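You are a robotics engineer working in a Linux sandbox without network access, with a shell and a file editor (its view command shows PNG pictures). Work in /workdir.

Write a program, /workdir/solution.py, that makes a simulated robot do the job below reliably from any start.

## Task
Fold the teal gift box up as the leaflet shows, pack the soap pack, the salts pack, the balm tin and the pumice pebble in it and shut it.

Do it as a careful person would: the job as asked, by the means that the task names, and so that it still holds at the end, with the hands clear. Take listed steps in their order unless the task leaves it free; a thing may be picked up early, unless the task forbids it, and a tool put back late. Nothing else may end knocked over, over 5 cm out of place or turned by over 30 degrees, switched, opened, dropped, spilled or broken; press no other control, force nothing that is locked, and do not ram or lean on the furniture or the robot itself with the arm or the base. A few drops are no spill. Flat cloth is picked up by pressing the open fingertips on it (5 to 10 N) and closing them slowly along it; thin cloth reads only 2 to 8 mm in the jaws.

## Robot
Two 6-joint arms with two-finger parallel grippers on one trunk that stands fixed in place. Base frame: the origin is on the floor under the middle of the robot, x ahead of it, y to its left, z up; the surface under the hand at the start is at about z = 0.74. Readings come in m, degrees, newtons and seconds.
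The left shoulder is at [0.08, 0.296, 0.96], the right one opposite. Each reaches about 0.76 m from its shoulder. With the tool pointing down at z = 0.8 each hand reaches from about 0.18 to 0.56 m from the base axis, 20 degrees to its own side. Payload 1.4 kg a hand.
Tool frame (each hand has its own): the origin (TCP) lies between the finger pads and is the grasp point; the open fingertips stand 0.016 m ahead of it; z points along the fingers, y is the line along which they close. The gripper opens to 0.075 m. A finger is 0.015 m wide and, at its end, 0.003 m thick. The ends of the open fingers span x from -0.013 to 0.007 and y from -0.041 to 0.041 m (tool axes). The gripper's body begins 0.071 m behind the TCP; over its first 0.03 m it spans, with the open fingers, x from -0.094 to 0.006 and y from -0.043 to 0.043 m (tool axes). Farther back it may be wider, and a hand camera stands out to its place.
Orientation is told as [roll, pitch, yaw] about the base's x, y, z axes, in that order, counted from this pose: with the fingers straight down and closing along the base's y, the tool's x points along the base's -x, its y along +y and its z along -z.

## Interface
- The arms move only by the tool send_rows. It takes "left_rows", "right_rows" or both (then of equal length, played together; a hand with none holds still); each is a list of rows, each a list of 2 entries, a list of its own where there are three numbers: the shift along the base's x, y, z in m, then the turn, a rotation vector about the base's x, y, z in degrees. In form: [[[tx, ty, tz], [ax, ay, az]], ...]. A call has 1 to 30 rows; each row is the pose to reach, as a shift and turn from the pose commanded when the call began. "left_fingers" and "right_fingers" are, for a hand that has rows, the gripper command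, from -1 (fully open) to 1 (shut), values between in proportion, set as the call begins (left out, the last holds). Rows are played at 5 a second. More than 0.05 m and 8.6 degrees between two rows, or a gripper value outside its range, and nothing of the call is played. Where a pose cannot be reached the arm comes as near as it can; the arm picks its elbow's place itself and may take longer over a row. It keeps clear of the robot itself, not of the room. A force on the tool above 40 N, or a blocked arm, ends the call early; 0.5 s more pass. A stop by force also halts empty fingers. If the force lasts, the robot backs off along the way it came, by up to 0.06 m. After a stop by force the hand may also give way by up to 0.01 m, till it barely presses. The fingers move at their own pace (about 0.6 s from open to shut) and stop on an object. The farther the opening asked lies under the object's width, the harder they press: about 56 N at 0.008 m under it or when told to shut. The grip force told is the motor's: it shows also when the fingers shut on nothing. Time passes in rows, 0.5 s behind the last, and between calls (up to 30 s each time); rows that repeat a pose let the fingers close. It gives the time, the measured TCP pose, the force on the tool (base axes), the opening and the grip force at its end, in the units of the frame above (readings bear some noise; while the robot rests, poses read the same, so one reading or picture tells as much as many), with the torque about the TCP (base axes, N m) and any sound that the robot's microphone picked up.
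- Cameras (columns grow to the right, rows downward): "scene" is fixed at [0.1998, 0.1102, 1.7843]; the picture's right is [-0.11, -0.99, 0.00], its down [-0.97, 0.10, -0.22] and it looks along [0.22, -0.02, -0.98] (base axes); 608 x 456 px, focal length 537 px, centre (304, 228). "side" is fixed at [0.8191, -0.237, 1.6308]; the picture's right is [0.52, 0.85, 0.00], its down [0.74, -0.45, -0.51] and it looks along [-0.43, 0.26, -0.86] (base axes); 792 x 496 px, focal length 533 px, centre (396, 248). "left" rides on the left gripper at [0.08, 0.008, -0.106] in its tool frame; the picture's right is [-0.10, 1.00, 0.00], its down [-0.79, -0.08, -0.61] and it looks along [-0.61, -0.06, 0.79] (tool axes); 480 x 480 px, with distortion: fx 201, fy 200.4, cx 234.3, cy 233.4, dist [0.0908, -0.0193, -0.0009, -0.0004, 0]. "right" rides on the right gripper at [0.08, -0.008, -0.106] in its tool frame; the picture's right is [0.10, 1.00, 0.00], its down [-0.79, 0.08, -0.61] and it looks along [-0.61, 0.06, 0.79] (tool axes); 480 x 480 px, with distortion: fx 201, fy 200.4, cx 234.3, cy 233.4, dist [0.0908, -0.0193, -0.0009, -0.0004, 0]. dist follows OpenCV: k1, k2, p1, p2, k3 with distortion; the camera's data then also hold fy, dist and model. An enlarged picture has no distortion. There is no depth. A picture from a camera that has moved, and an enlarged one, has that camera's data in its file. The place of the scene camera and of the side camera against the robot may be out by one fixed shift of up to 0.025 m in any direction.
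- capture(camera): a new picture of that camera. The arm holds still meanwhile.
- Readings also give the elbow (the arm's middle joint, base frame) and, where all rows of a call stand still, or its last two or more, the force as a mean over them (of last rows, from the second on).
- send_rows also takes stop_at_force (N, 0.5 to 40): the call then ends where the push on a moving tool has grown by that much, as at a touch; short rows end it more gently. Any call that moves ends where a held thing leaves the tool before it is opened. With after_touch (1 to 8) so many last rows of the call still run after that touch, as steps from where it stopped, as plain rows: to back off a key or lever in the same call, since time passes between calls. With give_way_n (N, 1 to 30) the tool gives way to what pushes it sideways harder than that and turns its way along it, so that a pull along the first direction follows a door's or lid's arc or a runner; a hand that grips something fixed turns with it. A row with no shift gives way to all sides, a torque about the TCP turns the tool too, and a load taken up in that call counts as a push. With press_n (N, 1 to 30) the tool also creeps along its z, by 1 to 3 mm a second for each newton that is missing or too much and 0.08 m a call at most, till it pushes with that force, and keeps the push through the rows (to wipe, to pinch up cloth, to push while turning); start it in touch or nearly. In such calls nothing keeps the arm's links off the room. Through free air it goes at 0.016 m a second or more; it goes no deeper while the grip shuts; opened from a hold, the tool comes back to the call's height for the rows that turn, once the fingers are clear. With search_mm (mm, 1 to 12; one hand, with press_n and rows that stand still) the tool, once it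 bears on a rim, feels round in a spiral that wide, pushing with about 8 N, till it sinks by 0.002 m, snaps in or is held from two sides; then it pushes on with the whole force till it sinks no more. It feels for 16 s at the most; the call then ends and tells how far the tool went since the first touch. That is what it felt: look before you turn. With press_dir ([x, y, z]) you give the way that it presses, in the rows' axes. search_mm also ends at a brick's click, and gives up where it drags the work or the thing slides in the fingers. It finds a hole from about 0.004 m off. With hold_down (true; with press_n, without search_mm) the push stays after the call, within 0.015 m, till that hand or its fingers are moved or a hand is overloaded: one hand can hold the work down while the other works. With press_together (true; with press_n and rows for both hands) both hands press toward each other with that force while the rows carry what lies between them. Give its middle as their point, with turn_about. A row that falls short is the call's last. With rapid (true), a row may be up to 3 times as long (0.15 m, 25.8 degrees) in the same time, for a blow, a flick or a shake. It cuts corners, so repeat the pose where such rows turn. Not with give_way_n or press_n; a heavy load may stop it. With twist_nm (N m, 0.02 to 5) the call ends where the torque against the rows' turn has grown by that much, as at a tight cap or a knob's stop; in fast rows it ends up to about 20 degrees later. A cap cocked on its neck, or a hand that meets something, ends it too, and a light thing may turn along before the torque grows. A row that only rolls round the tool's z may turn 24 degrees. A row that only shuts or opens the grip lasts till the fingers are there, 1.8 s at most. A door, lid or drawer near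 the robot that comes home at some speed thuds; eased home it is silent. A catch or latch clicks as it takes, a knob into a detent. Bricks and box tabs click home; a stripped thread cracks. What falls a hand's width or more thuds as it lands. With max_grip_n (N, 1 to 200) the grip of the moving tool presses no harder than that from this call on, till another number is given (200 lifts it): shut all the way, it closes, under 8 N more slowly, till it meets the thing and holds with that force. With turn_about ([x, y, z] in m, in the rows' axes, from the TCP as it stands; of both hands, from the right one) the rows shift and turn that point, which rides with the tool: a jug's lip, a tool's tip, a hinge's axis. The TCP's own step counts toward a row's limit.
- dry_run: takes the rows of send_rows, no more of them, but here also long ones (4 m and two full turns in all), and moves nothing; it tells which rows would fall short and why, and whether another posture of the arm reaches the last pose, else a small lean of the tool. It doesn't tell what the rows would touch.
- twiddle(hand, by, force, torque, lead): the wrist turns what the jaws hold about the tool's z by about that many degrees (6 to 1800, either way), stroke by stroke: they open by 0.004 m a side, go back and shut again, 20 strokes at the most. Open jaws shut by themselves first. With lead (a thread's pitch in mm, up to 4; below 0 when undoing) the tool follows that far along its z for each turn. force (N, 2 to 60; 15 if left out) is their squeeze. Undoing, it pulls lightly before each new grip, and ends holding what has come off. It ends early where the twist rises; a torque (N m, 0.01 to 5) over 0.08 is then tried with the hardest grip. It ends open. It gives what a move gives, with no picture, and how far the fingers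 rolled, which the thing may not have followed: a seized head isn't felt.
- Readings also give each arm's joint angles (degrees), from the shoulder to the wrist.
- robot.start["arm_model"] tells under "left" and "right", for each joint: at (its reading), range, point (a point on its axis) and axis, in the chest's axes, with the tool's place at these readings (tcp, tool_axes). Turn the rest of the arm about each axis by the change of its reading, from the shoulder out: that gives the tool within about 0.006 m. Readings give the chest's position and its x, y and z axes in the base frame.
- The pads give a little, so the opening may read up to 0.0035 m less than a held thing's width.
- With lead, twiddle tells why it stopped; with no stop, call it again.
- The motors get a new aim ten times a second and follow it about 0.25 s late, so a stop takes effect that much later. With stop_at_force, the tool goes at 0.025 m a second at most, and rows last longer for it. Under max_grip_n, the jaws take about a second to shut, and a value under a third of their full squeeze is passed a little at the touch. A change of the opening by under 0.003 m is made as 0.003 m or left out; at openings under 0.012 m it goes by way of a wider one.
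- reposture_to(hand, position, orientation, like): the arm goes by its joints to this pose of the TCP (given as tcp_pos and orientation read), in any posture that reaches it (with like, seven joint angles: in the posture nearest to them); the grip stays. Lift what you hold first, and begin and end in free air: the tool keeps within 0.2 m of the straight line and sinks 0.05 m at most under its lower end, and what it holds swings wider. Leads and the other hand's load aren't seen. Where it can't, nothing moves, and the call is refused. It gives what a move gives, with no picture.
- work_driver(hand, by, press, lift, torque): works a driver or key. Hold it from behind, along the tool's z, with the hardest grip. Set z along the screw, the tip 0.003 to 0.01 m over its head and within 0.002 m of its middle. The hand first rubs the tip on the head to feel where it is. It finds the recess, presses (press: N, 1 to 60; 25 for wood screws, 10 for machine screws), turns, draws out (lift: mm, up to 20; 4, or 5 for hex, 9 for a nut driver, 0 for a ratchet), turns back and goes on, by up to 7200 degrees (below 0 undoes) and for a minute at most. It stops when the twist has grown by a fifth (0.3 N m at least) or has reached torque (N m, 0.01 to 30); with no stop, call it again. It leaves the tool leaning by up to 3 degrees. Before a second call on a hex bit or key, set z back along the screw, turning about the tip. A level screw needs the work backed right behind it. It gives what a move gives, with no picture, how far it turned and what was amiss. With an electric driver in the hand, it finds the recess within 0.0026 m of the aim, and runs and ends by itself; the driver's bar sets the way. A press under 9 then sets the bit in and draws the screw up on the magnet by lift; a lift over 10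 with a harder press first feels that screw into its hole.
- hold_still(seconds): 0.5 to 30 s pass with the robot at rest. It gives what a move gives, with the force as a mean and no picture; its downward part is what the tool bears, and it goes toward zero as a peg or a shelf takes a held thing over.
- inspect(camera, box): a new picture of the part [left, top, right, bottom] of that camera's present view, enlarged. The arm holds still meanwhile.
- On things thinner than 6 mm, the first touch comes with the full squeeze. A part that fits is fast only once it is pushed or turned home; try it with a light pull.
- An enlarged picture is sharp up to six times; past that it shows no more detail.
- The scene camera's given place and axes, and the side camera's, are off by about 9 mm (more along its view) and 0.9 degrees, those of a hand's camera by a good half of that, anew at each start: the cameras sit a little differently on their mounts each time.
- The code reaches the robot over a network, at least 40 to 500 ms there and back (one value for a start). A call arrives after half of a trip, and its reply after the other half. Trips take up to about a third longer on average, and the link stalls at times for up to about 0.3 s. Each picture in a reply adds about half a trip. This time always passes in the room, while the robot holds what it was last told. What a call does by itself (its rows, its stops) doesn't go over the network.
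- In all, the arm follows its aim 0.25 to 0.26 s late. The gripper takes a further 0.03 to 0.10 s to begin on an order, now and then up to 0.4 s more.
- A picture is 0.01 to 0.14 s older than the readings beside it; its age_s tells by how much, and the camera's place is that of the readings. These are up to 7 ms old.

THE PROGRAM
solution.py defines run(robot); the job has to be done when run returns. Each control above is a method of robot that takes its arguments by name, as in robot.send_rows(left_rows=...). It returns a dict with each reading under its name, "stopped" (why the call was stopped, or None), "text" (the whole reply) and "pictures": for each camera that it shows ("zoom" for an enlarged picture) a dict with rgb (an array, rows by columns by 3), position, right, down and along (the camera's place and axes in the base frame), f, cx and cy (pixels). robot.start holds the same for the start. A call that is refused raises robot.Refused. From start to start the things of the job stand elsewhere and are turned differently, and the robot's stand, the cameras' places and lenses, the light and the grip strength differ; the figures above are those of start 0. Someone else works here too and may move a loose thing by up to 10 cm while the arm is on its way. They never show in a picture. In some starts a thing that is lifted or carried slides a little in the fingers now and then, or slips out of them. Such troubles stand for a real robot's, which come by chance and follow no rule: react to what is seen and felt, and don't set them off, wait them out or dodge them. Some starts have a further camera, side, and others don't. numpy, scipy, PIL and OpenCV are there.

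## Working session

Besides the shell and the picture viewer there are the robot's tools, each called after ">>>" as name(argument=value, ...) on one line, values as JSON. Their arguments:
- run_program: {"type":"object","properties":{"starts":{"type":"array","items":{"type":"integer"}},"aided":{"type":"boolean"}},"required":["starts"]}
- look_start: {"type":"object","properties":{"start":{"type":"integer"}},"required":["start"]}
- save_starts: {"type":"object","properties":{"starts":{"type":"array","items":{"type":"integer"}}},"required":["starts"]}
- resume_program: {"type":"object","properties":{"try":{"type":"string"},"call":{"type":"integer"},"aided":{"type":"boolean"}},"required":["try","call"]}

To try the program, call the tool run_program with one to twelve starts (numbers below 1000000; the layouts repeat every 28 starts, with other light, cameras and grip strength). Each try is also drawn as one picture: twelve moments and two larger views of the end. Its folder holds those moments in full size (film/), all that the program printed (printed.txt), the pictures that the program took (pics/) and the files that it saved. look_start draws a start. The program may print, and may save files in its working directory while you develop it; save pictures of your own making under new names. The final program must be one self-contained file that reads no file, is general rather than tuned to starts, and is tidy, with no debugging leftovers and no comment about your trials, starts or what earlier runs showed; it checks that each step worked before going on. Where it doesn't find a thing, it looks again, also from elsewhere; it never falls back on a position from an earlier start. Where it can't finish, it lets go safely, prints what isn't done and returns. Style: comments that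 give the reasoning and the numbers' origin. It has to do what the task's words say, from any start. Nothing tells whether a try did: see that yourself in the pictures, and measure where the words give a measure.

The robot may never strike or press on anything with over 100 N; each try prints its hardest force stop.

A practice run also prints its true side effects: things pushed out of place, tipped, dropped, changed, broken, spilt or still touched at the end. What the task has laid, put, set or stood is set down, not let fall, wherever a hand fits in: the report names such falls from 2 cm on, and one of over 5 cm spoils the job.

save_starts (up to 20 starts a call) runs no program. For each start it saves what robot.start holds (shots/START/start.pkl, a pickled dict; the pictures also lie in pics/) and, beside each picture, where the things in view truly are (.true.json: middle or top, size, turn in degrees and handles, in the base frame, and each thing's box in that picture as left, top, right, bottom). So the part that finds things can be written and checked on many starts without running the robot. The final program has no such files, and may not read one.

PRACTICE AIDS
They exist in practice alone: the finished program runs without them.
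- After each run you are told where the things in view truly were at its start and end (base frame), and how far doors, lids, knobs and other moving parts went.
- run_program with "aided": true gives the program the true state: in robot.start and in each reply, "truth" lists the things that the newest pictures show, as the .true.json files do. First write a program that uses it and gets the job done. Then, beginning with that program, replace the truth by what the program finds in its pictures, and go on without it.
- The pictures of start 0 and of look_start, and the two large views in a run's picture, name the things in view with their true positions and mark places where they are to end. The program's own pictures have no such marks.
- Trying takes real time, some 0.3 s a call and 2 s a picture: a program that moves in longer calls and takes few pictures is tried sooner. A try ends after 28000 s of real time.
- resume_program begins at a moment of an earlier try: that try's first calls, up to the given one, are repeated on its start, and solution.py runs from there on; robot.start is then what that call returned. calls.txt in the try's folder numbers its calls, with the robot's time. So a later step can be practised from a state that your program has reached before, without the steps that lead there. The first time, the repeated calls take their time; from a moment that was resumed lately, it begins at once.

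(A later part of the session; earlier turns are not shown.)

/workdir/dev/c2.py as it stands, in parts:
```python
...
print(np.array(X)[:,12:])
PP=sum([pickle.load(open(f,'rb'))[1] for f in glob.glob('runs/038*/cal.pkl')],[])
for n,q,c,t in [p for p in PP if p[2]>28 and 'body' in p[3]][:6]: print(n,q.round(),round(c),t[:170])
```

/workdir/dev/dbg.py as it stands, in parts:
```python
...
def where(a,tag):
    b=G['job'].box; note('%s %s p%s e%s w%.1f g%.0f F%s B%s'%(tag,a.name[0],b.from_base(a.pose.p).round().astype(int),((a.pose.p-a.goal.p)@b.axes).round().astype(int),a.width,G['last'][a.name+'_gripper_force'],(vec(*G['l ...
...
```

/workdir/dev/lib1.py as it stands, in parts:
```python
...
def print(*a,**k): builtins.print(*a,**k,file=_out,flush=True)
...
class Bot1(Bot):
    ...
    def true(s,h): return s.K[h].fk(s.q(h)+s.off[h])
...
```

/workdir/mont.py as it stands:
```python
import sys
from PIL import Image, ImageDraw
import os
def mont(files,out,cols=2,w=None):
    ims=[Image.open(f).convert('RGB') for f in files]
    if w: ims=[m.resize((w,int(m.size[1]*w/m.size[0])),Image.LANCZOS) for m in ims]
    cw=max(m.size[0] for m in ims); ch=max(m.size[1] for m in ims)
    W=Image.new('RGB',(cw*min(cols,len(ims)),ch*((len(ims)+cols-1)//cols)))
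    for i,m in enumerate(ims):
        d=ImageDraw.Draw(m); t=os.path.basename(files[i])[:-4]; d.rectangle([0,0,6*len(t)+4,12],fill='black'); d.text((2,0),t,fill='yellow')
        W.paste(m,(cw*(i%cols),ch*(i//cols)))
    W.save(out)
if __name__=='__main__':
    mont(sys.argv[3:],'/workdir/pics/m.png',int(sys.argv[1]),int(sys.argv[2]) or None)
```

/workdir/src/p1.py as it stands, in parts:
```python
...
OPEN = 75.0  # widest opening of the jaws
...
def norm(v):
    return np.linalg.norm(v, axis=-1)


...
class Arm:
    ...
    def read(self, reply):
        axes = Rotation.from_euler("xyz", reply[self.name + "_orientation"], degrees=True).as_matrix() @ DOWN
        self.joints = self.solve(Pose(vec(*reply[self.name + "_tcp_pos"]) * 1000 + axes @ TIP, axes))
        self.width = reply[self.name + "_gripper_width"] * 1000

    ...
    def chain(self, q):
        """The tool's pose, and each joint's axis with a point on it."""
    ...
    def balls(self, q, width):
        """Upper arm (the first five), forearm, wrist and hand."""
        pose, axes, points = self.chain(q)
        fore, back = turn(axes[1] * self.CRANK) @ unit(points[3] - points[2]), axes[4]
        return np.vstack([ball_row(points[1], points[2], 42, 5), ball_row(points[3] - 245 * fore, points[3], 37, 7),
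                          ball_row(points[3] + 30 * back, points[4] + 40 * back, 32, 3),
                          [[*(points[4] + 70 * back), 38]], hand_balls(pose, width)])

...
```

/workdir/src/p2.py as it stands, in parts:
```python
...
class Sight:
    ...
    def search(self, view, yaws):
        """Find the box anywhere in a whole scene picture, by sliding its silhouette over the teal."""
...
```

```bash
cd /workdir && cat src/p3.py; cat dev/dbg.py; cat dev/main.py; cat b.sh o.sh dev/o.py
```

```text
# ----------------------------------------------------------------------------------------------- the job

class Flap:
    """One hand's poses at a flap, in the plane across its crease.

    The jaws straddle the flap: the inner fingertip is on the box's side of the crease, the outer pad at the free
    edge. `rock` leans the hand towards the box; `lean` tilts it along the crease, which only helps the reach.
    """

    def __init__(self, box, name, arm, along, facing, lean):
        self.box, self.name, self.arm, self.lean = box, name, arm, lean
        panel = PANELS["wall top" if name == "inner wall" else name]  # the inner wall rises with the narrow wall top
        self.out = panel.out
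        self.crease = panel.crease + panel.axis * along + EZ * CARD / 2
        self.length = ((PANELS[name].corners - self.crease) @ self.out).max()
        self.facing = panel.axis * facing
        self.first, self.last = -3.0, 0.0  # how far the hand may rock

    def ray(self, angle):
        return self.out * cos(angle) + EZ * sin(angle)

    def axes(self, rock):
        return turn(self.ray(rock) * self.lean) @ tool_axes(self.ray(rock - 90), self.facing)

    def straddle(self, rock, width, press=0.0, inside=0.0, above=0.0, pace=0.7, both=False):
        """The inner tip `inside` the crease, pressing; with `both`, the outer tip bears a third of that."""
        tip = self.crease - self.out * inside + EZ * above
        jaw = self.ray(rock) * width
        return self.box.pose(tip + jaw / 2, self.axes(rock), -EZ * press, tip + both * jaw / 3, pace=pace)

    def by_faces(self, angle, radius, press=0.0, torque=0.0, pace=0.7):
        """The flap between the pads, at this angle, with the tips `radius` from the crease."""
        return self.box.pose(self.crease + self.ray(angle) * radius, self.axes(angle - 90), -EZ * press,
                             torque=cross(self.out, EZ) * torque, pace=pace)


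class Job:
    def __init__(self, robot):
        self.motion = Motion(robot)
        self.left, self.right = self.arms = self.motion.arms
        self.sight = Sight(robot, self.arms)
        self.box = self.sight.box
        self.edge = None  # x of the table's near edge

    # ------------------------------------------------------------------------------------ getting about

    def go(self, arm, *poses, **options):
        return self.motion.move({arm: poses}, **options)

    def rest_pose(self, arm):
        return Pose(vec(270, 480 * arm.side, 940), turn(EZ * 40 * arm.side) @ DOWN)

    def route(self, arm, goal, width):
        """Joint angles that lead up, across and down to a pose, by the lowest way that is clear."""
        start = arm.goal
        others, card = self.motion.other(arm).present_balls(), self.box.balls()
        rest = arm.solve(self.rest_pose(arm))

        def column(pose, height):
            """Straight up from a pose, drawing in towards the shoulder where the arm is too short for that."""
            qs = []
            for z in np.linspace(pose.p[2], max(pose.p[2], height), 2 + int(max(height - pose.p[2], 0) / 40)):
                q = arm.solve(Pose(vec(*pose.p[:2], z), pose.R))
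                qs.append(np.clip(q, arm.LOW + arm.offset, arm.HIGH + arm.offset))
            return qs if pose.p[2] < height else qs[:1]

        def across(a, b):
            rows = self.motion.rows_between(arm.chain(a)[0], arm.chain(b)[0])
            return list(np.linspace(a, b, 2 + int(max(rows / 0.8, np.abs(b - a).max() / 7))))[1:]

        best = None
        for detour, height in itertools.product((False, True), (75, 120, 180, 260)):
            up, down = column(start, TABLE + height), column(goal, TABLE + height)[::-1]
            middle = across(up[-1], rest) + across(rest, down[0]) if detour else across(up[-1], down[0])
            room = 99
            for q in middle[:-1]:
                balls = arm.balls(q, width)
                room = min(room, arm.clearance(q, width, others), gap(balls, card), balls[:, 2].min() - TABLE - 30)
            if best is None or room > best[0] + 3:
                best = room, up[1:] + middle + down[1:]
            if room > 12:
                break
        note("route %s %.0f" % (arm.name, best[0]), best[0] < 12)  #D
        return [(q, np.zeros(6)) for q in best[1]]

    def travel(self, arm, goal, width=OPEN):
        for _ in range(3):
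            if self.motion.play({arm: self.route(arm, goal, max(width or 0, arm.width))}, width):
                return
        raise GiveUp(f"the {arm.name} arm does not get to where it is needed")

    def park(self, *arms):
        for arm in arms:
            if norm(arm.goal.p - self.rest_pose(arm).p) > 40:
                self.travel(arm, self.rest_pose(arm))

    # ------------------------------------------------------------------------------------------ looking

    def look(self, arm, slid=3.0, moved=()):
        view = self.sight.take(arm.name)
        if not self.sight.update(view, slid, moved):
            note("LOST %.2f" % self.sight.matched)  #D
            scene = self.sight.take("scene")
            self.sight.search(scene, np.arange(-60, 61, 6))
            if not (self.sight.update(scene, 30, moved) | self.sight.update(view, 10, moved)):
                raise GiveUp("the box is not seen in the shape it should have")
        keep(view, self)  #D
        return view

    def find_blank(self):
        self.park(*self.arms)
        self.box.numbers[:2] = 450, 0
        for _ in range(3):
            scene = self.sight.take("scene")
            self.sight.search(scene, np.arange(-180, 180, 6))
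            if self.sight.update(scene, 30):
                break
        else:
            raise GiveUp("the flat blank is not in view")
        edges = []
        for x, y, z, yaw in ((400, 240, 940, 0), (330, 170, 930, -75)):
            self.motion.move({arm: [Pose(vec(x, y * arm.side, z), turn(EZ * yaw * arm.side) @ DOWN, pace=0.9)]
                              for arm in self.arms}, width=OPEN)
            for arm in self.arms:
                self.sight.find_mount(self.sight.take(arm.name))
                view = self.look(arm, 0.5)
        for arm in self.arms:
            self.travel(arm, Pose(vec(400, 290 * arm.side, 880), turn(EZ * -95 * arm.side) @ DOWN))
            edges.append(self.sight.table_edge(self.look(arm, 0.5)))
        note("edges %s" % edges)  #D
        self.edge = np.mean([e for e in edges if e])

    # ----------------------------------------------------------------------------------- moving the box

    def slide(self, x, y, yaw=0.0):
        """Slide the blank under two fingertips, one near each end: they grip the card better than the table does."""
        spots = {self.left: vec(0, 115, CARD), self.right: vec(0, -250, CARD)}
        for attempt in range(5):
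            target = Box(np.r_[x, y, yaw, self.box.numbers[3:]])
            errors = np.array([target.to_base(spot) - self.box.to_base(spot) for spot in spots.values()])
            note("slide %s" % errors[:, :2].ravel())  #D
            if (np.abs(errors) < [4, 12, 1]).all():
                return
            axes = {}
            for arm, spot in spots.items():
                out = unit((self.box.to_base(spot) - arm.base) * [1, 1, 0])
                axes[arm] = tool_axes(out * sin(12) - EZ * cos(12), -out)

            def at(arm, box, above=0.0, press=0.0, pace=0.7):
                return Pose(box.to_base(spots[arm] + EZ * above), axes[arm], vec(0, 0, -press, 0, 0, 0), pace)

            if not attempt:
                for arm in self.arms:
                    self.travel(arm, at(arm, self.box, 60), 0)
                    self.look(arm)
            self.motion.move({arm: [at(arm, self.box, 12), at(arm, self.box, 0, 0, 0.15), at(arm, self.box, 0, 4),
                                    at(arm, target, 0, 4, 0.25), at(arm, target, 0, 4), at(arm, target, 0, 4),
                                    at(arm, target, 10, 0, 0.1), at(arm, target, 60)] for arm in self.arms})
            self.box.numbers[:3] = x, y, yaw
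            self.look(self.left, 15)
            self.look(self.right, 1)

    # -------------------------------------------------------------------------------------------- flaps

    def plan_flap(self, name, box):
        """The arm and stance that can rock farthest at a flap, leaning along the crease no more than needed."""
        raised = box.balls([other for other in PANELS if name not in lineage(other)])
        raised = raised[raised[:, 2] > TABLE + 8]
        plans = []
        spots = {"side": (-50, 0, 50), "wing": (-20, 20), "wall": (0,), "flap": (-40, 0, 40)}[name[-4:]]
        for arm, along, facing, lean in itertools.product(self.arms, spots, (1, -1), (0, 12, -12, 24, -24, 36, -36)):
            flap = Flap(box, name, arm, along, facing, lean)

            def spare(rock, above=0):
                pose = flap.straddle(rock, 50, above=above)
                spare = arm.slack(arm.solve(pose) - arm.offset)
                if spare < 2:
                    return spare
                hand = hand_balls(pose, 55)
                palm = hand[:len(PALM)]
                return min(arm.comfort([pose], 60), (palm[:, 2] - palm[:, 3]).min() - TABLE - 6,
                           gap(hand, raised) if len(raised) else 99)

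            room = min(spare(-3), spare(0, 30))
            if room < 2:
                continue
            flap.last = max(itertools.takewhile(lambda rock: spare(rock) > 2, (20, 30, 40, 45, 50, 55)), default=0)
            if box.to_base(flap.crease + flap.out * 30)[0] < self.edge:  # overhanging: the outer finger can dip
                flap.first = min(itertools.takewhile(lambda rock: spare(rock) > 2, (-10, -15, -20)), default=-3)
            plans.append((min(flap.last, 55) - 0.3 * flap.first - 0.3 * abs(lean) + 0.3 * min(room, 15), flap))
        return max(plans, key=lambda plan: plan[0])[1] if plans else None

    def raise_flap(self, name, flap):
        arm, length = flap.arm, flap.length
        note("flap %s %s c%s f%s lean %d %d..%d" % (name, arm.name, flap.crease, flap.facing, flap.lean, flap.first, flap.last))  #D
        self.park(self.motion.other(arm))
        self.travel(arm, flap.straddle(0, OPEN, inside=12, above=30))
        self.look(arm)
        for _ in range(6):
            angle = self.box[name]
            if angle > 29:
                break
            first, both = flap.first, flap.first > -5
            self.go(arm, flap.straddle(first, OPEN, 0, 12, 10), flap.straddle(first, OPEN, 0, 12, pace=0.15),
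                    flap.straddle(first, OPEN, 20, 12, both=both))
            tip(flap, "down")  #D
            width = length * cos(angle - first) - 7
            self.go(arm, flap.straddle(first, width + 4, 20, both=both), width=width, wait=3)
            tip(flap, "pinch")  #D
            self.go(arm, *[flap.straddle(rock, arm.width, 20) for rock in np.linspace(first, flap.last, 10)[1:]])
            tip(flap, "rock")  #D
            self.go(arm, flap.straddle(flap.last, OPEN, 5), width=OPEN, wait=2)
            self.go(arm, flap.straddle(flap.last, OPEN, above=8), flap.straddle(0, OPEN, inside=12, above=30))
            self.look(arm, 8, [{name: range(0, 70, 3)}])
            tip(flap, "rest")  #D
        angle = self.box[name]
        reach = length * cos(angle)
        inside = (OPEN - reach) / 2
        self.go(arm, flap.straddle(0, OPEN, inside=inside, above=30), flap.straddle(0, OPEN, inside=inside, above=2, pace=0.3))
        tip(flap, "low")  #D
        self.go(arm, flap.by_faces(90, 2 + length * (1 - sin(angle)), pace=0.15), width=0, wait=1)
        tip(flap, "grasp")  #D
        radius = arm.pose.p[2] - TABLE - CARD
        top = 90 + min(flap.last, 43 if "side" in name else 60)
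        self.go(arm, *[flap.by_faces(a, radius, 2, 0.15) for a in np.linspace(90, top, 8)], wait=2)
        tip(flap, "over")  #D
        self.go(arm, *[flap.by_faces(a, radius) for a in np.linspace(top, 90, 4)])
        self.go(arm, flap.by_faces(90, radius), width=OPEN, wait=2)
        self.go(arm, flap.by_faces(90, 60))
        self.look(arm, 10, [{name: range(30, 120, 3)}])
        tip(flap, "done")  #D


np.set_printoptions(precision=1,suppress=True,linewidth=200)
def truebox(r):
    T={t['name']:t for t in r.get('truth') or []}; b=T.get('teal gift box')
    an={k[14:].replace('left','far').replace('right','near').replace('lid wing','wing'):t['now'] for k,t in T.items() if 'now' in t}
    return (vec(b['centre'][0]*1000,b['centre'][1]*1000,b['yaw']%360-180) if b else None),an
def overlay(v,box):
    im=v.rgb.astype('u1').copy(); im[v.free==0]=im[v.free==0]*[1,.8,.8]+[0,0,30]
    for p in v.edges(box)[2]: cv2.circle(im,tuple(p.round().astype(int).tolist()),1,(255,0,0),-1)
    return im[...,::-1]
import builtins,pickle,base64,traceback,os
G={'out':None,'n':0,'last':None,'an':{},'tb':None,'views':[]}
def log(*a):
    if G['out'] is None: G['out']=open('out.txt','w')
    builtins.print(*a,file=G['out'],flush=True)
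AB={n:''.join(w[0] for w in n.split()) for n in CREASES}; AB['far wing']='fW'; AB['near wing']='nW'
def angs(box=None):
    box=box or G['job'].box
    return ' '.join('%s%s/%.0f'%(AB[n],'%.0f'%G['an'][n] if n in G['an'] else '?',box[n]) for n in CREASES if (abs(G['an'].get(n,0))>2 or abs(box[n])>3) and G.setdefault('pr',{}).get(n)!=(k:=(round(G['an'].get(n,0)/3),round(box[n]/3))) and not G['pr'].update({n:k}))
def note(s,on=True):
    if on and G['last']: log('#%d T%.0f'%(G['n'],G['last']['clock']),s,angs())
def tip(f,tag):
    a=f.arm; P=a.pose; b=f.box; y=P.R[:,1]@b.axes; y*=np.sign(y@f.out); I=b.from_base(P.p)-y*a.width/2-f.crease
    note('%s w%.1f g%.0f t%.0f I(%.0f %.1f) F%s B%s'%(tag,a.width,G['last'][a.name+'_gripper_force'],np.degrees(np.arcsin(y[2])),I@f.out,I[2],(vec(*G['last'][a.name+'_contact_force'])@b.axes).round().astype(int),None if G['tb'] is None else (G['tb']-b.numbers[:3]).round().astype(int)))
def where(a,tag):
    b=G['job'].box; note('%s %s p%s e%s w%.1f g%.0f F%s B%s'%(tag,a.name[0],b.from_base(a.pose.p).round().astype(int),((a.pose.p-a.goal.p)@b.axes).round().astype(int),a.width,G['last'][a.name+'_gripper_force'],(vec(*G['last'][a.name+'_contact_force'])@b.axes).round().astype(int),None if G['tb'] is None else (G['tb']-b.numbers[:3]).round().astype(int)))
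def keep(v,job): cv2.imwrite('v%03d.jpg'%G['n'],overlay(v,job.box))
def snap(p=(0,0,25),size=400,cam=None):
    cams=G['cams']; cam=cam or ('side' if 'side' in cams else 'scene'); c=cams[cam]; d=G['job'].box.to_base(vec(*p))/1000-c['position']; z=d@c['along']
    u=d@c['right']/z*c['f']+c['cx']; v=d@c['down']/z*c['f']+c['cy']; k=size/2000/z*c['f']
    try: cv2.imwrite('s%03d.jpg'%G['n'],G['spy'].inspect(camera=cam,box=[int(b) for b in (max(0,u-k),max(0,v-k*.7),min(2*c['cx'],u+k),min(2*c['cy'],v+k*.7))])['pictures']['zoom']['rgb'][...,::-1])
    except Exception as e: log('snap',e)
class Spy:
    def __init__(s,r): s._r=r; s.start=r.start; s.Refused=r.Refused
    def __getattr__(s,k):
        if k.startswith('_'): raise AttributeError(k)
        def g(**kw):
            G['n']+=1; r=getattr(s._r,k)(**kw)
            if r.get('truth'):
                tb,an=truebox(r); G['an']=an; G['tb']=tb
            if k=='send_rows':
                G['last']=r
                for l in r['text'].split('\n'):
                    if not l.startswith(('left_','right_','chest','clock','truth','stops so')) and 'joints allow' not in l: log('  >>',G['n'],l.replace('(the readings are from after the stop)','').replace('; the commanded pose is now the measured one','').replace('approached as far as the arm can','')[:170])
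            return r
        return g
def mark(name):
    j=G['job']; S=j.sight
    d=dict(n=G['n'],cams=G['cams'],state=S.state,cov=S.cov,mounts=S.mounts,arms=[{k:v for k,v in a.__dict__.items() if k!='offset'} for a in j.arms],job={k:v for k,v in j.__dict__.items() if k not in('motion','left','right','arms','sight','box')},last={k:v for k,v in G['last'].items() if k not in('truth','text','pictures')})
    pickle.dump(d,open(f'mark_{name}.pkl','wb')); log('MARK',name,G['n'])
def restore(d,spy):
    spy.start=dict(d['last'],pictures={k:dict(c,rgb=np.zeros(c['shape'],'u1')) for k,c in d['cams'].items()}); j=G['job']=Job(spy); S=j.sight
    S.state[:]=d['state']; S.cov=d['cov']; S.mounts=d['mounts']; j.__dict__.update(d['job']); G.update(n=d['n'],cams=d['cams'],last=d['last'])
    for a,x in zip(j.arms,d['arms']): a.__dict__.update(x)
    return j
def run(robot):
    spy=G['spy']=Spy(robot)
    if 'STATE' in globals(): j=restore(pickle.loads(base64.b64decode(STATE)),spy)
    else:
        j=G['job']=Job(spy); G['last']=robot.start; G['cams']={n:dict({k:v for k,v in c.items() if k!='rgb'},shape=c['rgb'].shape) for n,c in robot.start['pictures'].items()}
    try: main(j)
    except Exception: log(traceback.format_exc()[-500:])
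def main(j):
    j.find_blank(); rng=np.random.default_rng(int(j.box.numbers[0])); D=[]; P=[]
    for arm in j.arms:
        j.park(*j.arms); n=0; poses=[]
        while len(poses)<14:
            p=j.box.to_base(vec(rng.uniform(-130,130),rng.uniform(-300,170),rng.uniform(35,90)))
            R=turn(heading(rng.uniform(0,360))*rng.uniform(0,45))@turn(EZ*rng.uniform(0,360))@DOWN
            c=j.box.from_base(p+R@vec(110,0,0))
            if arm.comfort([Pose(p,R)],OPEN,j.motion.other(arm).present_balls())>6 and arm.clearance(arm.solve(Pose(p,R)),OPEN)>40 and abs(c[0])<130 and -300<c[1]<150 and hand_balls(Pose(p,R),75)[:,0].max()<j.box.numbers[0]+170: poses.append(Pose(p,R))
        for po in sorted(poses,key=lambda po:arm.solve(po)[5]+rng.uniform(-40,40)):
            j.travel(arm,po); r=G['spy'].capture(camera=arm.name); D.append((arm.name,arm.joints,arm.command,r))
        j.park(arm)
        for i in range(50):
            while 1:
                p=vec(rng.uniform(190,300),rng.uniform(-150,150),rng.uniform(700,790))
                R=turn(heading(rng.uniform(0,360))*rng.uniform(0,35))@turn(EZ*rng.uniform(0,360))@DOWN
                q=arm.solve(Pose(p,R)); q2=arm.solve(Pose(p+[90,0,0],R)); c=arm.clearance(q,OPEN)
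                if min(arm.slack(q),arm.slack(q2))>4 and -15<c<35: break
            a=arm.chain(arm.command)[0]; ps=[arm.chain(x)[0] for x in np.linspace(arm.command,q2,9)[1:]]+[Pose(p,R)]
            t=G['spy'].dry_run(**{arm.name+'_rows':[[((b.p-a.p-(b.R-a.R)@TIP)/1000).tolist(),turn_of(b.R@a.R.T).tolist()] for b in ps]})['text']
            P.append((arm.name,q,c,t))
    pickle.dump((D,P,j.sight.mounts,j.sight.state,G['spy'].start),open('cal.pkl','wb'))
cd /workdir; cat src/p[0-9].py dev/dbg.py dev/main.py > solution.py
if [ -n "$1" ]; then echo "STATE='$(base64 -w0 runs/$1/mark_$2.pkl)'" >> solution.py; grep "MARK $2 " runs/$1/out.txt; fi
python3 -m py_compile solution.py
cd /workdir/runs; n=$(ls | sort -V | tail -1 | cut -c1-3); for d in ${n}_*; do echo "== $d"; sed -n "/${1:-.}/,\$p" $d/out.txt | tr -s ' ' | grep -Ev "${2:-XXXX}"; done
import pickle,time,sys,os
for f in ('src/p1','src/p2','src/p3','dev/dbg'):
    if os.path.exists(f'/workdir/{f}.py'): exec(compile(open(f'/workdir/{f}.py').read(),f'/workdir/{f}.py','exec'))
class Fake: pass
r=Fake(); r.start=pickle.load(open('/workdir/shots/0/start.pkl','rb')); m=Motion(r)
```

```bash
cd /workdir && cat > dev/c3.py <<'E'
exec(open('/workdir/dev/o.py').read())
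import glob,re
P=[]
for f in glob.glob('runs/038*/cal.pkl'): P+=pickle.load(open(f,'rb'))[1]
print(len(P))
from collections import Counter
print(Counter(re.sub(r'[\d.]+','N',t)[:260] for _,_,_,t in P).most_common(12))
E
python3 dev/c3.py
```

```text
300
[('every row is in reach', 118), ("right hand would fall short: row N (row N: the arm would meet the robot's body; short by N m and N degrees; no clear posture reaches the last pose from here; it does with the tool turned by [-N, N, -N] degrees about the base axes)", 23), ("left hand would fall short: row N (row N: the arm would meet the robot's body; short by N m and N degrees; no clear posture reaches the last pose from here; it does with the tool turned by [-N, N, N] degrees about the base axes)", 21), ("right hand would fall short: row N (row N: the arm would meet the robot's body; short by N m and N degrees; no clear posture reaches the last pose from here; it does with the tool turned by [-N, N, N] degrees about the base axes)", 20), ("right hand would fall short: row N (row N: the arm would meet the robot's body; short by N m and N degrees; no clear posture reaches the last pose from here)", 16), ("left hand would fall short: row N (row N: the arm would meet the robot's body; short by N m and N degrees; no clear posture reaches the last pose from here; it does with the tool turned by [-N, N, -N] degrees about the base axes)", 15), ("left hand would fall short: row N (row N: the arm would meet the robot's body; short by N m and N degrees; no clear posture reaches the last pose from here)", 13), ('left hand would fall short: row N, N (row N: joint N at its end (N is at the shoulder); short by N m and N degrees; no clear posture reaches the last pose from here)', 12), ("left hand would fall short: row N (row N: the arm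 would meet the robot's body; short by N m and N degrees; no clear posture reaches the last pose from here; it does with the tool turned by [N, N, N] degrees about the base axes)", 8), ("left hand would fall short: row N (row N: the arm would meet the robot's body; short by N m and N degrees; no clear posture reaches the last pose from here; it does with the tool turned by [N, N, -N] degrees about the base axes)", 7), ('right hand would fall short: row N, N (row N: joint N at its end (N is at the shoulder); short by N m and N degrees; no clear posture reaches the last pose from here)', 6), ("right hand would fall short: row N (row N: the arm would meet the robot's body; short by N m and N degrees; no clear posture reaches the last pose from here; it does with the tool turned by [N, N, -N] degrees about the base axes)", 6)]
```

```bash
cd /workdir && cat >> dev/c3.py <<'E'
rows=[]
for name,q,c,t in P:
    arm=m.left if name=='left' else m.right
    if 'every row' in t: lab=0; s=0
    elif "row 9 (row 9: the arm would meet the robot's body" in t: lab=1; s=float(re.search(r'short by ([\d.]+)',t).group(1))*1000
    else: continue
    b=arm.balls(q,OPEN); b[:,1]*=arm.side
    rows.append((lab,s,c,q*[arm.side,1,1,1,arm.side,arm.side],b))
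print(len(rows),sum(r[0] for r in rows))
# groups
groups={'upper':slice(0,5),'fore':slice(5,12),'wrist':slice(12,16),'motor':slice(16,20),'cam':slice(20,27),'rail':slice(27,39),'fing':slice(39,None)}
lab=np.array([r[0] for r in rows])
for g,sl in groups.items():
    v=np.array([(r[4][sl,0]-r[4][sl,3]).min() for r in rows])
    ths=np.sort(v); acc=[((v<t)==lab).mean() for t in ths]; print(g,'minx',ths[np.argmax(acc)].round(),max(acc).round(2))
for k in range(6):
    v=np.array([r[3][k] for r in rows]); ths=np.sort(v); acc=np.array([((v<t)==lab).mean() for t in ths]); i=np.argmax(np.abs(acc-.5)); print('q',k,ths[i].round(),acc[i].round(2))
pickle.dump(rows,open('dev/probe.pkl','wb'))
E
python3 dev/c3.py | tail -15
```

```text
[('every row is in reach', 118), ("right hand would fall short: row N (row N: the arm would meet the robot's body; short by N m and N degrees; no clear posture reaches the last pose from here; it does with the tool turned by [-N, N, -N] degrees about the base axes)", 23), ("left hand would fall short: row N (row N: the arm would meet the robot's body; short by N m and N degrees; no clear posture reaches the last pose from here; it does with the tool turned by [-N, N, N] degrees about the base axes)", 21), ("right hand would fall short: row N (row N: the arm would meet the robot's body; short by N m and N degrees; no clear posture reaches the last pose from here; it does with the tool turned by [-N, N, N] degrees about the base axes)", 20), ("right hand would fall short: row N (row N: the arm would meet the robot's body; short by N m and N degrees; no clear posture reaches the last pose from here)", 16), ("left hand would fall short: row N (row N: the arm would meet the robot's body; short by N m and N degrees; no clear posture reaches the last pose from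 here; it does with the tool turned by [-N, N, -N] degrees about the base axes)", 15), ("left hand would fall short: row N (row N: the arm would meet the robot's body; short by N m and N degrees; no clear posture reaches the last pose from here)", 13), ('left hand would fall short: row N, N (row N: joint N at its end (N is at the shoulder); short by N m and N degrees; no clear posture reaches the last pose from here)', 12), ("left hand would fall short: row N (row N: the arm would meet the robot's body; short by N m and N degrees; no clear posture reaches the last pose from here; it does with the tool turned by [N, N, N] degrees about the base axes)", 8), ("left hand would fall short: row N (row N: the arm would meet the robot's body; short by N m and N degrees; no clear posture reaches the last pose from here; it does with the tool turned by [N, N, -N] degrees about the base axes)", 7), ('right hand would fall short: row N, N (row N: joint N at its end (N is at the shoulder); short by N m and N degrees; no clear posture reaches the last pose from here)', 6), ("right hand would fall short: row N (row N: the arm would meet the robot's body; short by N m and N degrees; no clear posture reaches the last pose from here; it does with the tool turned by [N, N, -N] degrees about the base axes)", 6)]
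255 137
upper minx 30.0 0.67
fore minx 149.0 0.72
wrist minx 241.0 0.79
motor minx 215.0 0.8
cam minx 135.0 0.6
rail minx 175.0 0.79
fing minx 164.0 0.78
q 0 -52.0 0.66
q 1 34.0 0.56
q 2 112.0 0.42
q 3 16.0 0.58
q 4 -5.0 0.36
q 5 -2.0 0.34
```

```bash
cd /workdir && cat > dev/c4.py <<'E'
exec(open('/workdir/dev/o.py').read())
from scipy.optimize import differential_evolution as de
rows=pickle.load(open('dev/probe.pkl','rb'))
lab=np.array([r[0] for r in rows]); sh=np.array([r[1] for r in rows]); arm=m.left
print(np.percentile(sh[lab==1],[0,10,25,50,75,90,100]))
C=[arm.chain(r[3]) for r in rows]
Ps=np.array([c[0].p for c in C]); Rs=np.array([c[0].R for c in C]); J=np.array([c[2] for c in C])
def dist(p,x,y,z0,z1):
    o=np.maximum(np.stack([p[...,0]-x,np.abs(p[...,1])-y,np.maximum(z0-p[...,2],p[...,2]-z1)],-1),0); return norm(o)
def model(v):
    x,y,z0,z1,ox,za,zb,r=v
    pts=Ps[:,None]+np.einsum('nij,kj->nki',Rs,np.linspace([ox,0,za],[ox,0,zb],8))
    return dist(pts,x,y,z0,z1).min(1)-r
def cost(v):
    d=model(v); return np.minimum(np.logaddexp(0,np.where(lab,d,-d)/2),4).mean()
for s in range(3):
    res=de(cost,[(50,200),(50,450),(600,880),(860,1100),(-60,10),(-200,-100),(-120,0),(20,120)],seed=s,maxiter=150,tol=1e-4)
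    d=model(res.x); print(res.x,res.fun,((d<0)==lab).mean(), np.corrcoef(d[lab==1],sh[lab==1])[0,1])
bad=np.where((d<0)!=lab)[0]
for i in bad: print(lab[i],sh[i],d[i].round(),rows[i][3].round(),Ps[i].round())
E
python3 dev/c4.py
```

```text
[ 4.   9.  13.  23.  44.  64.4 81. ]
[ 188.8  251.1  708.1  860.   -34.7 -178.3 -120.    57.8] 0.6712516897698312 0.8 -0.5698664112292146
[ 188.9  308.9  702.8  860.   -34.7 -178.2 -120.    57.8] 0.6712517324727416 0.8 -0.5697901936110763
[ 188.8  212.4  680.3  860.   -34.7 -178.2 -120.    57.8] 0.6712520660355331 0.803921568627451 -0.5698965117162216
0 0.0 -2.0 [-66.  61.  71.  66.  16.  -8.] [246.  -3. 744.]
1 4.0 37.0 [-57.  52.  90.  32.  -8. -78.] [ 243. -112.  723.]
0 0.0 -1.0 [-65.  41. 101.  29.   2.  62.] [277. -52. 752.]
1 30.0 2.0 [-56.  43. 112.  29.  13. -27.] [242.  63. 702.]
1 4.0 33.0 [-56.  48.  97.  32.  -4. -83.] [246. -77. 721.]
0 0.0 -19.0 [-52.  28. 137.  12.   3.  21.] [229. 126. 717.]
1 38.0 1.0 [-44.  23. 143.   1.  18. -50.] [270. 132. 721.]
1 13.0 23.0 [-46.  32. 124.  24.   0. -25.] [238.  91. 729.]
0 0.0 -20.0 [-65.  24. 127.  19.  23.  33.] [269.  66. 779.]
0 0.0 -17.0 [-44.   4. 162. -17.   0.  58.] [277. 146. 766.]
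1 14.0 34.0 [-59.  28. 116.  11.  15. -61.] [290. -60. 784.]
1 23.0 2.0 [-66.  60.  70.  60.  24. -34.] [265. -41. 736.]
0 0.0 -16.0 [-71.  44.  97.  23.  26.  30.] [293. -76. 769.]
1 13.0 27.0 [-63.  56.  69.  71.  19. -85.] [260. -48. 766.]
1 26.0 13.0 [-66.  55.  75.  50.  31. -53.] [293. -72. 748.]
1 4.0 6.0 [-64.  48.  80.  57.  -8.   4.] [207. -53. 784.]
1 9.0 2.0 [-49.  25. 138.   5.  15. -99.] [274.  64. 727.]
0 0.0 -38.0 [-64.  34. 128.  13.  24.  43.] [276.  90. 733.]
0 0.0 -38.0 [-64.  37. 123.  22.  21.  55.] [272.  89. 732.]
1 10.0 43.0 [-58.  59.  75.  58.   8. -58.] [256. -34. 721.]
0 0.0 -15.0 [-64.  45.  95.  60.  16.  -7.] [224.  60. 776.]
0 0.0 -48.0 [-69.  47. 107.  36.  32.  32.] [276.  62. 740.]
0 0.0 -3.0 [-58.  28. 119.  33.  11.   7.] [244.  84. 766.]
1 7.0 38.0 [-53.  46. 104.  33.   4. -33.] [258.  26. 707.]
1 22.0 21.0 [-64.  57.  71.  64.  32. -50.] [289. -20. 761.]
0 0.0 -1.0 [-42.   5. 145.  25.   4. -61.] [206. 137. 781.]
1 22.0 23.0 [-57.  46.  94.  63.  24. -90.] [257.  58. 757.]
1 10.0 34.0 [-61.  52.  88.  22.   9. -47.] [ 291. -126.  720.]
1 7.0 46.0 [-53.  50.  95.  43.   5. -59.] [258.   0. 711.]
1 12.0 34.0 [-59.  40. 100.  35.  21. -80.] [293. -35. 752.]
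1 26.0 2.0 [-36.  29. 140.  14.  -3. -78.] [213. 125. 707.]
1 17.0 12.0 [-57.  34. 117.  14.   0. -23.] [250. -17. 737.]
0 0.0 -42.0 [-67.  45. 107.  29.   1.  11.] [198.   5. 705.]
0 0.0 -56.0 [-74.  46. 102.  17.  20.  26.] [253. -71. 726.]
1 7.0 18.0 [-48.  41. 113.  43.  -2. -82.] [210.  63. 725.]
1 6.0 27.0 [-27.  28. 145.  -7. -21.   2.] [248. 129. 710.]
0 0.0 -13.0 [-65.  37. 106.  30.   9.   4.] [241. -10. 752.]
0 0.0 -18.0 [-69.  50.  84.  40.  12. -10.] [238. -88. 747.]
0 0.0 -16.0 [-66.  54.  90.  42.  12.  -2.] [239. -11. 705.]
0 0.0 -51.0 [-74.  59.  81.  34.  18.  23.] [254. -97. 704.]
0 0.0 -4.0 [-42.  13. 141.  24.  -4. -81.] [206.  94. 772.]
1 11.0 26.0 [-54.  36. 106.  56.  22. -79.] [251.  90. 774.]
0 0.0 -4.0 [-61.  23. 127.  16.  17.  10.] [267.  51. 771.]
0 0.0 -10.0 [-65.  47.  89.  45.  -0.  -4.] [218. -46. 750.]
0 0.0 -34.0 [-71.  52.  89.  49.  31.  14.] [271.   5. 758.]
0 0.0 -26.0 [-70.  44.  98.  34.  18.  26.] [263. -27. 748.]
0 0.0 -3.0 [-60.  38. 110.  38.  18.  -6.] [252.  74. 750.]
1 10.0 15.0 [-55.  33. 128. -13.   3. -30.] [285. -38. 734.]
1 10.0 1.0 [ -53.   34.  121.   27.    2. -106.] [227.  13. 724.]
1 11.0 30.0 [-52.  36. 114.  23.   1. -32.] [255.  15. 733.]
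```

```bash
cd /workdir && cat > dev/c4.py <<'E'
exec(open('/workdir/dev/o.py').read())
from scipy.optimize import differential_evolution as de
rows=pickle.load(open('dev/probe.pkl','rb'))
lab=np.array([r[0] for r in rows]); sh=np.array([r[1] for r in rows]); arm=m.left
B=np.array([r[4] for r in rows]); C=[arm.chain(r[3]) for r in rows]; Ps=np.array([c[0].p for c in C])
G_={'upper':slice(2,5),'fore':slice(5,12),'wrist':slice(12,16),'motor':slice(16,20),'cam':slice(26,27),'rail':slice(27,39),'fing':slice(39,None,3)}
def dist(p,x,y,z0,z1):
    o=np.maximum(np.stack([p[...,0]-x,np.abs(p[...,1])-y,np.maximum(z0-p[...,2],p[...,2]-z1)],-1),0); return norm(o)
def parts(v):
    return np.array([np.minimum((dist(B[:,s,:3],v[0],420,v[1],v[2])-B[:,s,3]).min(1),(dist(B[:,s,:3],v[3],v[4],0,2000)-B[:,s,3]).min(1))-r for s,r in zip(list(G_.values())[1:],v[5:])])
def cost(v):
    d=parts(v).min(0); return np.minimum(np.logaddexp(0,np.where(lab,d,-d)/1.5),6).mean()+.001*np.abs((d+sh*.7)[lab==1]).mean()
for s in range(2):
    res=de(cost,[(50,200),(600,880),(860,1100),(0,200),(0,200)]+[(-10,60)]*6,seed=s,maxiter=120,tol=1e-4,popsize=10)
    p=parts(res.x); d=p.min(0); print(res.x,res.fun,((d<0)==lab).mean(), np.corrcoef(d[lab==1],sh[lab==1])[0,1],np.bincount(p.argmin(0)[lab==1]))
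bad=np.where((d<0)!=lab)[0]
for i in bad[:25]: print(lab[i],sh[i],d[i].round(),p[:,i].argmin(),rows[i][3].round(),Ps[i].round())
E
python3 dev/c4.py
```

```text
[158.5 805.4 860.    4.4  26.2  20.2  -4.6  -9.1 -10.   16.8   5.2] 0.18658743760980362 0.9490196078431372 -0.5561258170489902 [ 0  0  0 55 59 23]
[158.5 805.4 860.   46.8 151.6  20.6   3.3  -9.6 -10.   16.8   5.2] 0.18658789994097644 0.9490196078431372 -0.5561499818082186 [ 0  0  0 55 59 23]
0 0.0 -0.0 3 [-56.  47.  96.  31. -11. -29.] [236. -56. 726.]
1 9.0 7.0 3 [-49.  25. 138.   5.  15. -99.] [274.  64. 727.]
0 0.0 -2.0 4 [-64.  37. 123.  22.  21.  55.] [272.  89. 732.]
1 6.0 4.0 4 [-51.  28. 129.  29.   0.  60.] [248. 129. 740.]
0 0.0 -1.0 3 [-50.  12. 146.  -7.   4.   1.] [267.  70. 769.]
0 0.0 -2.0 3 [-60.  56.  78.  37.  -5. -74.] [ 253. -145.  731.]
0 0.0 -2.0 3 [-57.  40. 103.  41.  23. -28.] [281.  54. 756.]
0 0.0 -4.0 3 [-63.  55.  78.  54.   8. -34.] [236. -44. 737.]
0 0.0 -18.0 4 [-67.  45. 107.  29.   1.  11.] [198.   5. 705.]
0 0.0 -13.0 4 [-74.  46. 102.  17.  20.  26.] [253. -71. 726.]
0 0.0 -7.0 3 [-69.  50.  84.  40.  12. -10.] [238. -88. 747.]
0 0.0 -2.0 3 [-62.  53.  73.  58.  25. -54.] [296. -50. 768.]
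1 10.0 1.0 3 [ -53.   34.  121.   27.    2. -106.] [227.  13. 724.]
```

```bash
cd /workdir && cat > dev/c5.py <<'E'
exec(open('/workdir/dev/o.py').read())
from scipy.optimize import differential_evolution as de
rows=pickle.load(open('dev/probe.pkl','rb'))
lab=np.array([r[0] for r in rows]); sh=np.array([r[1] for r in rows]); arm=m.left
C=[arm.chain(r[3]) for r in rows]; Ps=np.array([c[0].p for c in C]); Rs=np.array([c[0].R for c in C])
def dist(p,x,z): return np.hypot(p[...,0]-x,p[...,2]-z)
def parts(v):
    x,z,ox,za,zb,r,cx,cz,cr=v
    pts=Ps[:,None]+np.einsum('nij,kj->nki',Rs,np.vstack([np.linspace([ox,0,za],[ox,0,zb],8),[cx,0,cz]])); d=dist(pts,x,z)+x-150
    return np.array([d[:,:8].min(1)-r,d[:,8]-cr])
def cost(v):
    d=parts(v).min(0); return np.minimum(np.logaddexp(0,np.where(lab,d,-d)/1.5),6).mean()
for s in range(2):
    res=de(cost,[(0,150),(780,960),(-60,10),(-200,-80),(-120,0),(10,120),(40,110),(-160,-90),(-10,60)],seed=s,maxiter=200,tol=1e-4,popsize=12)
    p=parts(res.x); d=p.min(0); print(res.x,res.fun,((d<0)==lab).mean(),np.bincount(p.argmin(0)[lab==1]), np.sort(d[lab==1])[-5:],np.sort(d[lab==0])[:8])
E
python3 dev/c5.py
```

```text
[ 136.8  824.1  -40.7  -80.   -68.6   85.1   84.9 -126.9   32. ] 0.14337747443955962 0.9490196078431372 [82 55] [0.3 1.4 1.5 3.  3.2] [-18.3 -16.3  -4.3  -1.9  -1.4  -1.   -0.5  -0.3]
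[ 136.7  824.1  -40.7  -80.   -68.5   85.    84.9 -127.    31.9] 0.14337663042202803 0.9490196078431372 [82 55] [0.3 1.4 1.5 3.  3.2] [-18.4 -16.3  -4.3  -1.9  -1.4  -1.   -0.5  -0.3]
```

```bash
cd /workdir
python3 mont.py 4 1600 shots/{2,3,4,8,9,10,11,12,16,17,18,19}/pics/*scene.png; python3 -c "
import json;print(json.dumps([t for t in json.load(open(__import__('glob').glob('shots/2/pics/*scene.true.json')[0])) if 'now' not in t])[:1800])"
```

```text
["time_s", "things"]
```

View /workdir/pics/m.png

```text
read_image /workdir/pics/m.png failed: ret.returncode=1, ret.stderr=b'convert: the picture is 6400x3600 pixels; each side may be at most 4096\n'
```

```bash
cd /workdir && python3 mont.py 4 400 shots/{2,3,4,8,9,10}/pics/*scene.png $(for s in 1 5 7 13 14 15; do ls runs/035_start$s/pics/*scene.png | tail -1; done); python3 -c "
import json;print(json.dumps([t for t in json.load(open(__import__('glob').glob('shots/2/pics/*scene.true.json')[0]))['things'] if 'now' not in t])[:1500])"
```

```text
[{"name": "teal gift box", "centre": [0.38, -0.041, 0.741], "size": [0.203, 0.183, 0.003], "yaw": 165.0, "tilt": 0, "foot_top_z": [0.74, 0.743], "box": [275, 199, 376, 306]}, {"name": "soap pack", "centre": [0.302, 0.296, 0.751], "size": [0.075, 0.05, 0.022], "yaw": 143.0, "tilt": 0, "foot_top_z": [0.74, 0.762], "box": [463, 169, 501, 213]}, {"name": "teal gift box inside", "top": [0.379, -0.043, 0.743], "size": [0.176, 0.146], "yaw": 165.0}, {"name": "salts pack", "centre": [0.507, -0.453, 0.751], "size": [0.07, 0.046, 0.022], "yaw": -64.0, "tilt": 0, "foot_top_z": [0.74, 0.762], "box": [96, 323, 144, 366]}, {"name": "balm tin", "centre": [0.376, -0.446, 0.75], "size": [0.052, 0.052, 0.021], "yaw": -87.0, "tilt": 0, "foot_top_z": [0.74, 0.761], "box": [107, 262, 136, 290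]}, {"name": "pumice pebble", "centre": [0.489, 0.251, 0.751], "size": [0.074, 0.044, 0.022], "yaw": 12.0, "tilt": 0, "foot_top_z": [0.74, 0.762], "box": [469, 263, 500, 300]}]
```

View /workdir/pics/m.png

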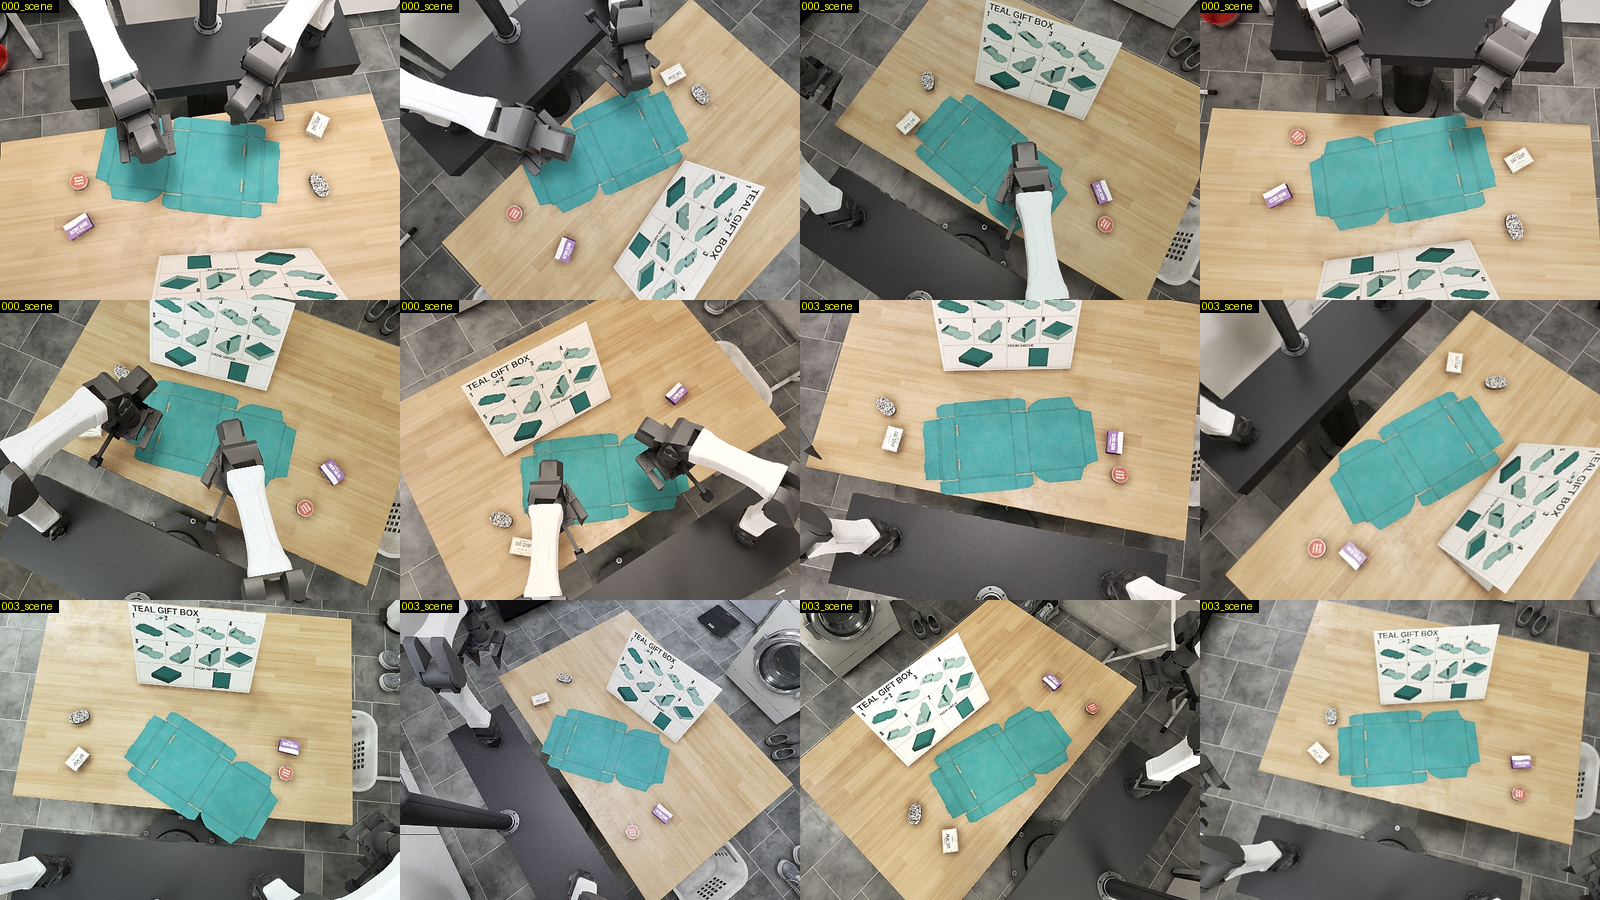

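```bash
cd /workdir && cat > dev/i1.py <<'E'
exec(open('/workdir/dev/o.py').read())
import json,glob
tiles={}
for s in range(40):
    for cam in('left','right'):
        T=json.load(open(f'shots/{s}/pics/000_{cam}.true.json'))['things']; im=cv2.imread(f'shots/{s}/pics/000_{cam}.png')
        for t in T:
            if t['name'] in('soap pack','salts pack','balm tin','pumice pebble') and t.get('box'):
                l,u,r_,d=t['box']; c=((l+r_)/2,(u+d)/2)
                tiles.setdefault(t['name'],[]).append(((r_-l)*(d-u),cv2.resize(cv2.getRectSubPix(im,(90,90),c),(180,180),interpolation=cv2.INTER_CUBIC)))
cv2.imwrite('pics/m.png',np.vstack([np.hstack([x[1] for x in sorted(v,key=lambda x:-x[0])[:16:2]]) for v in tiles.values()]))
E
python3 dev/i1.py
```

```text
(no output)
```

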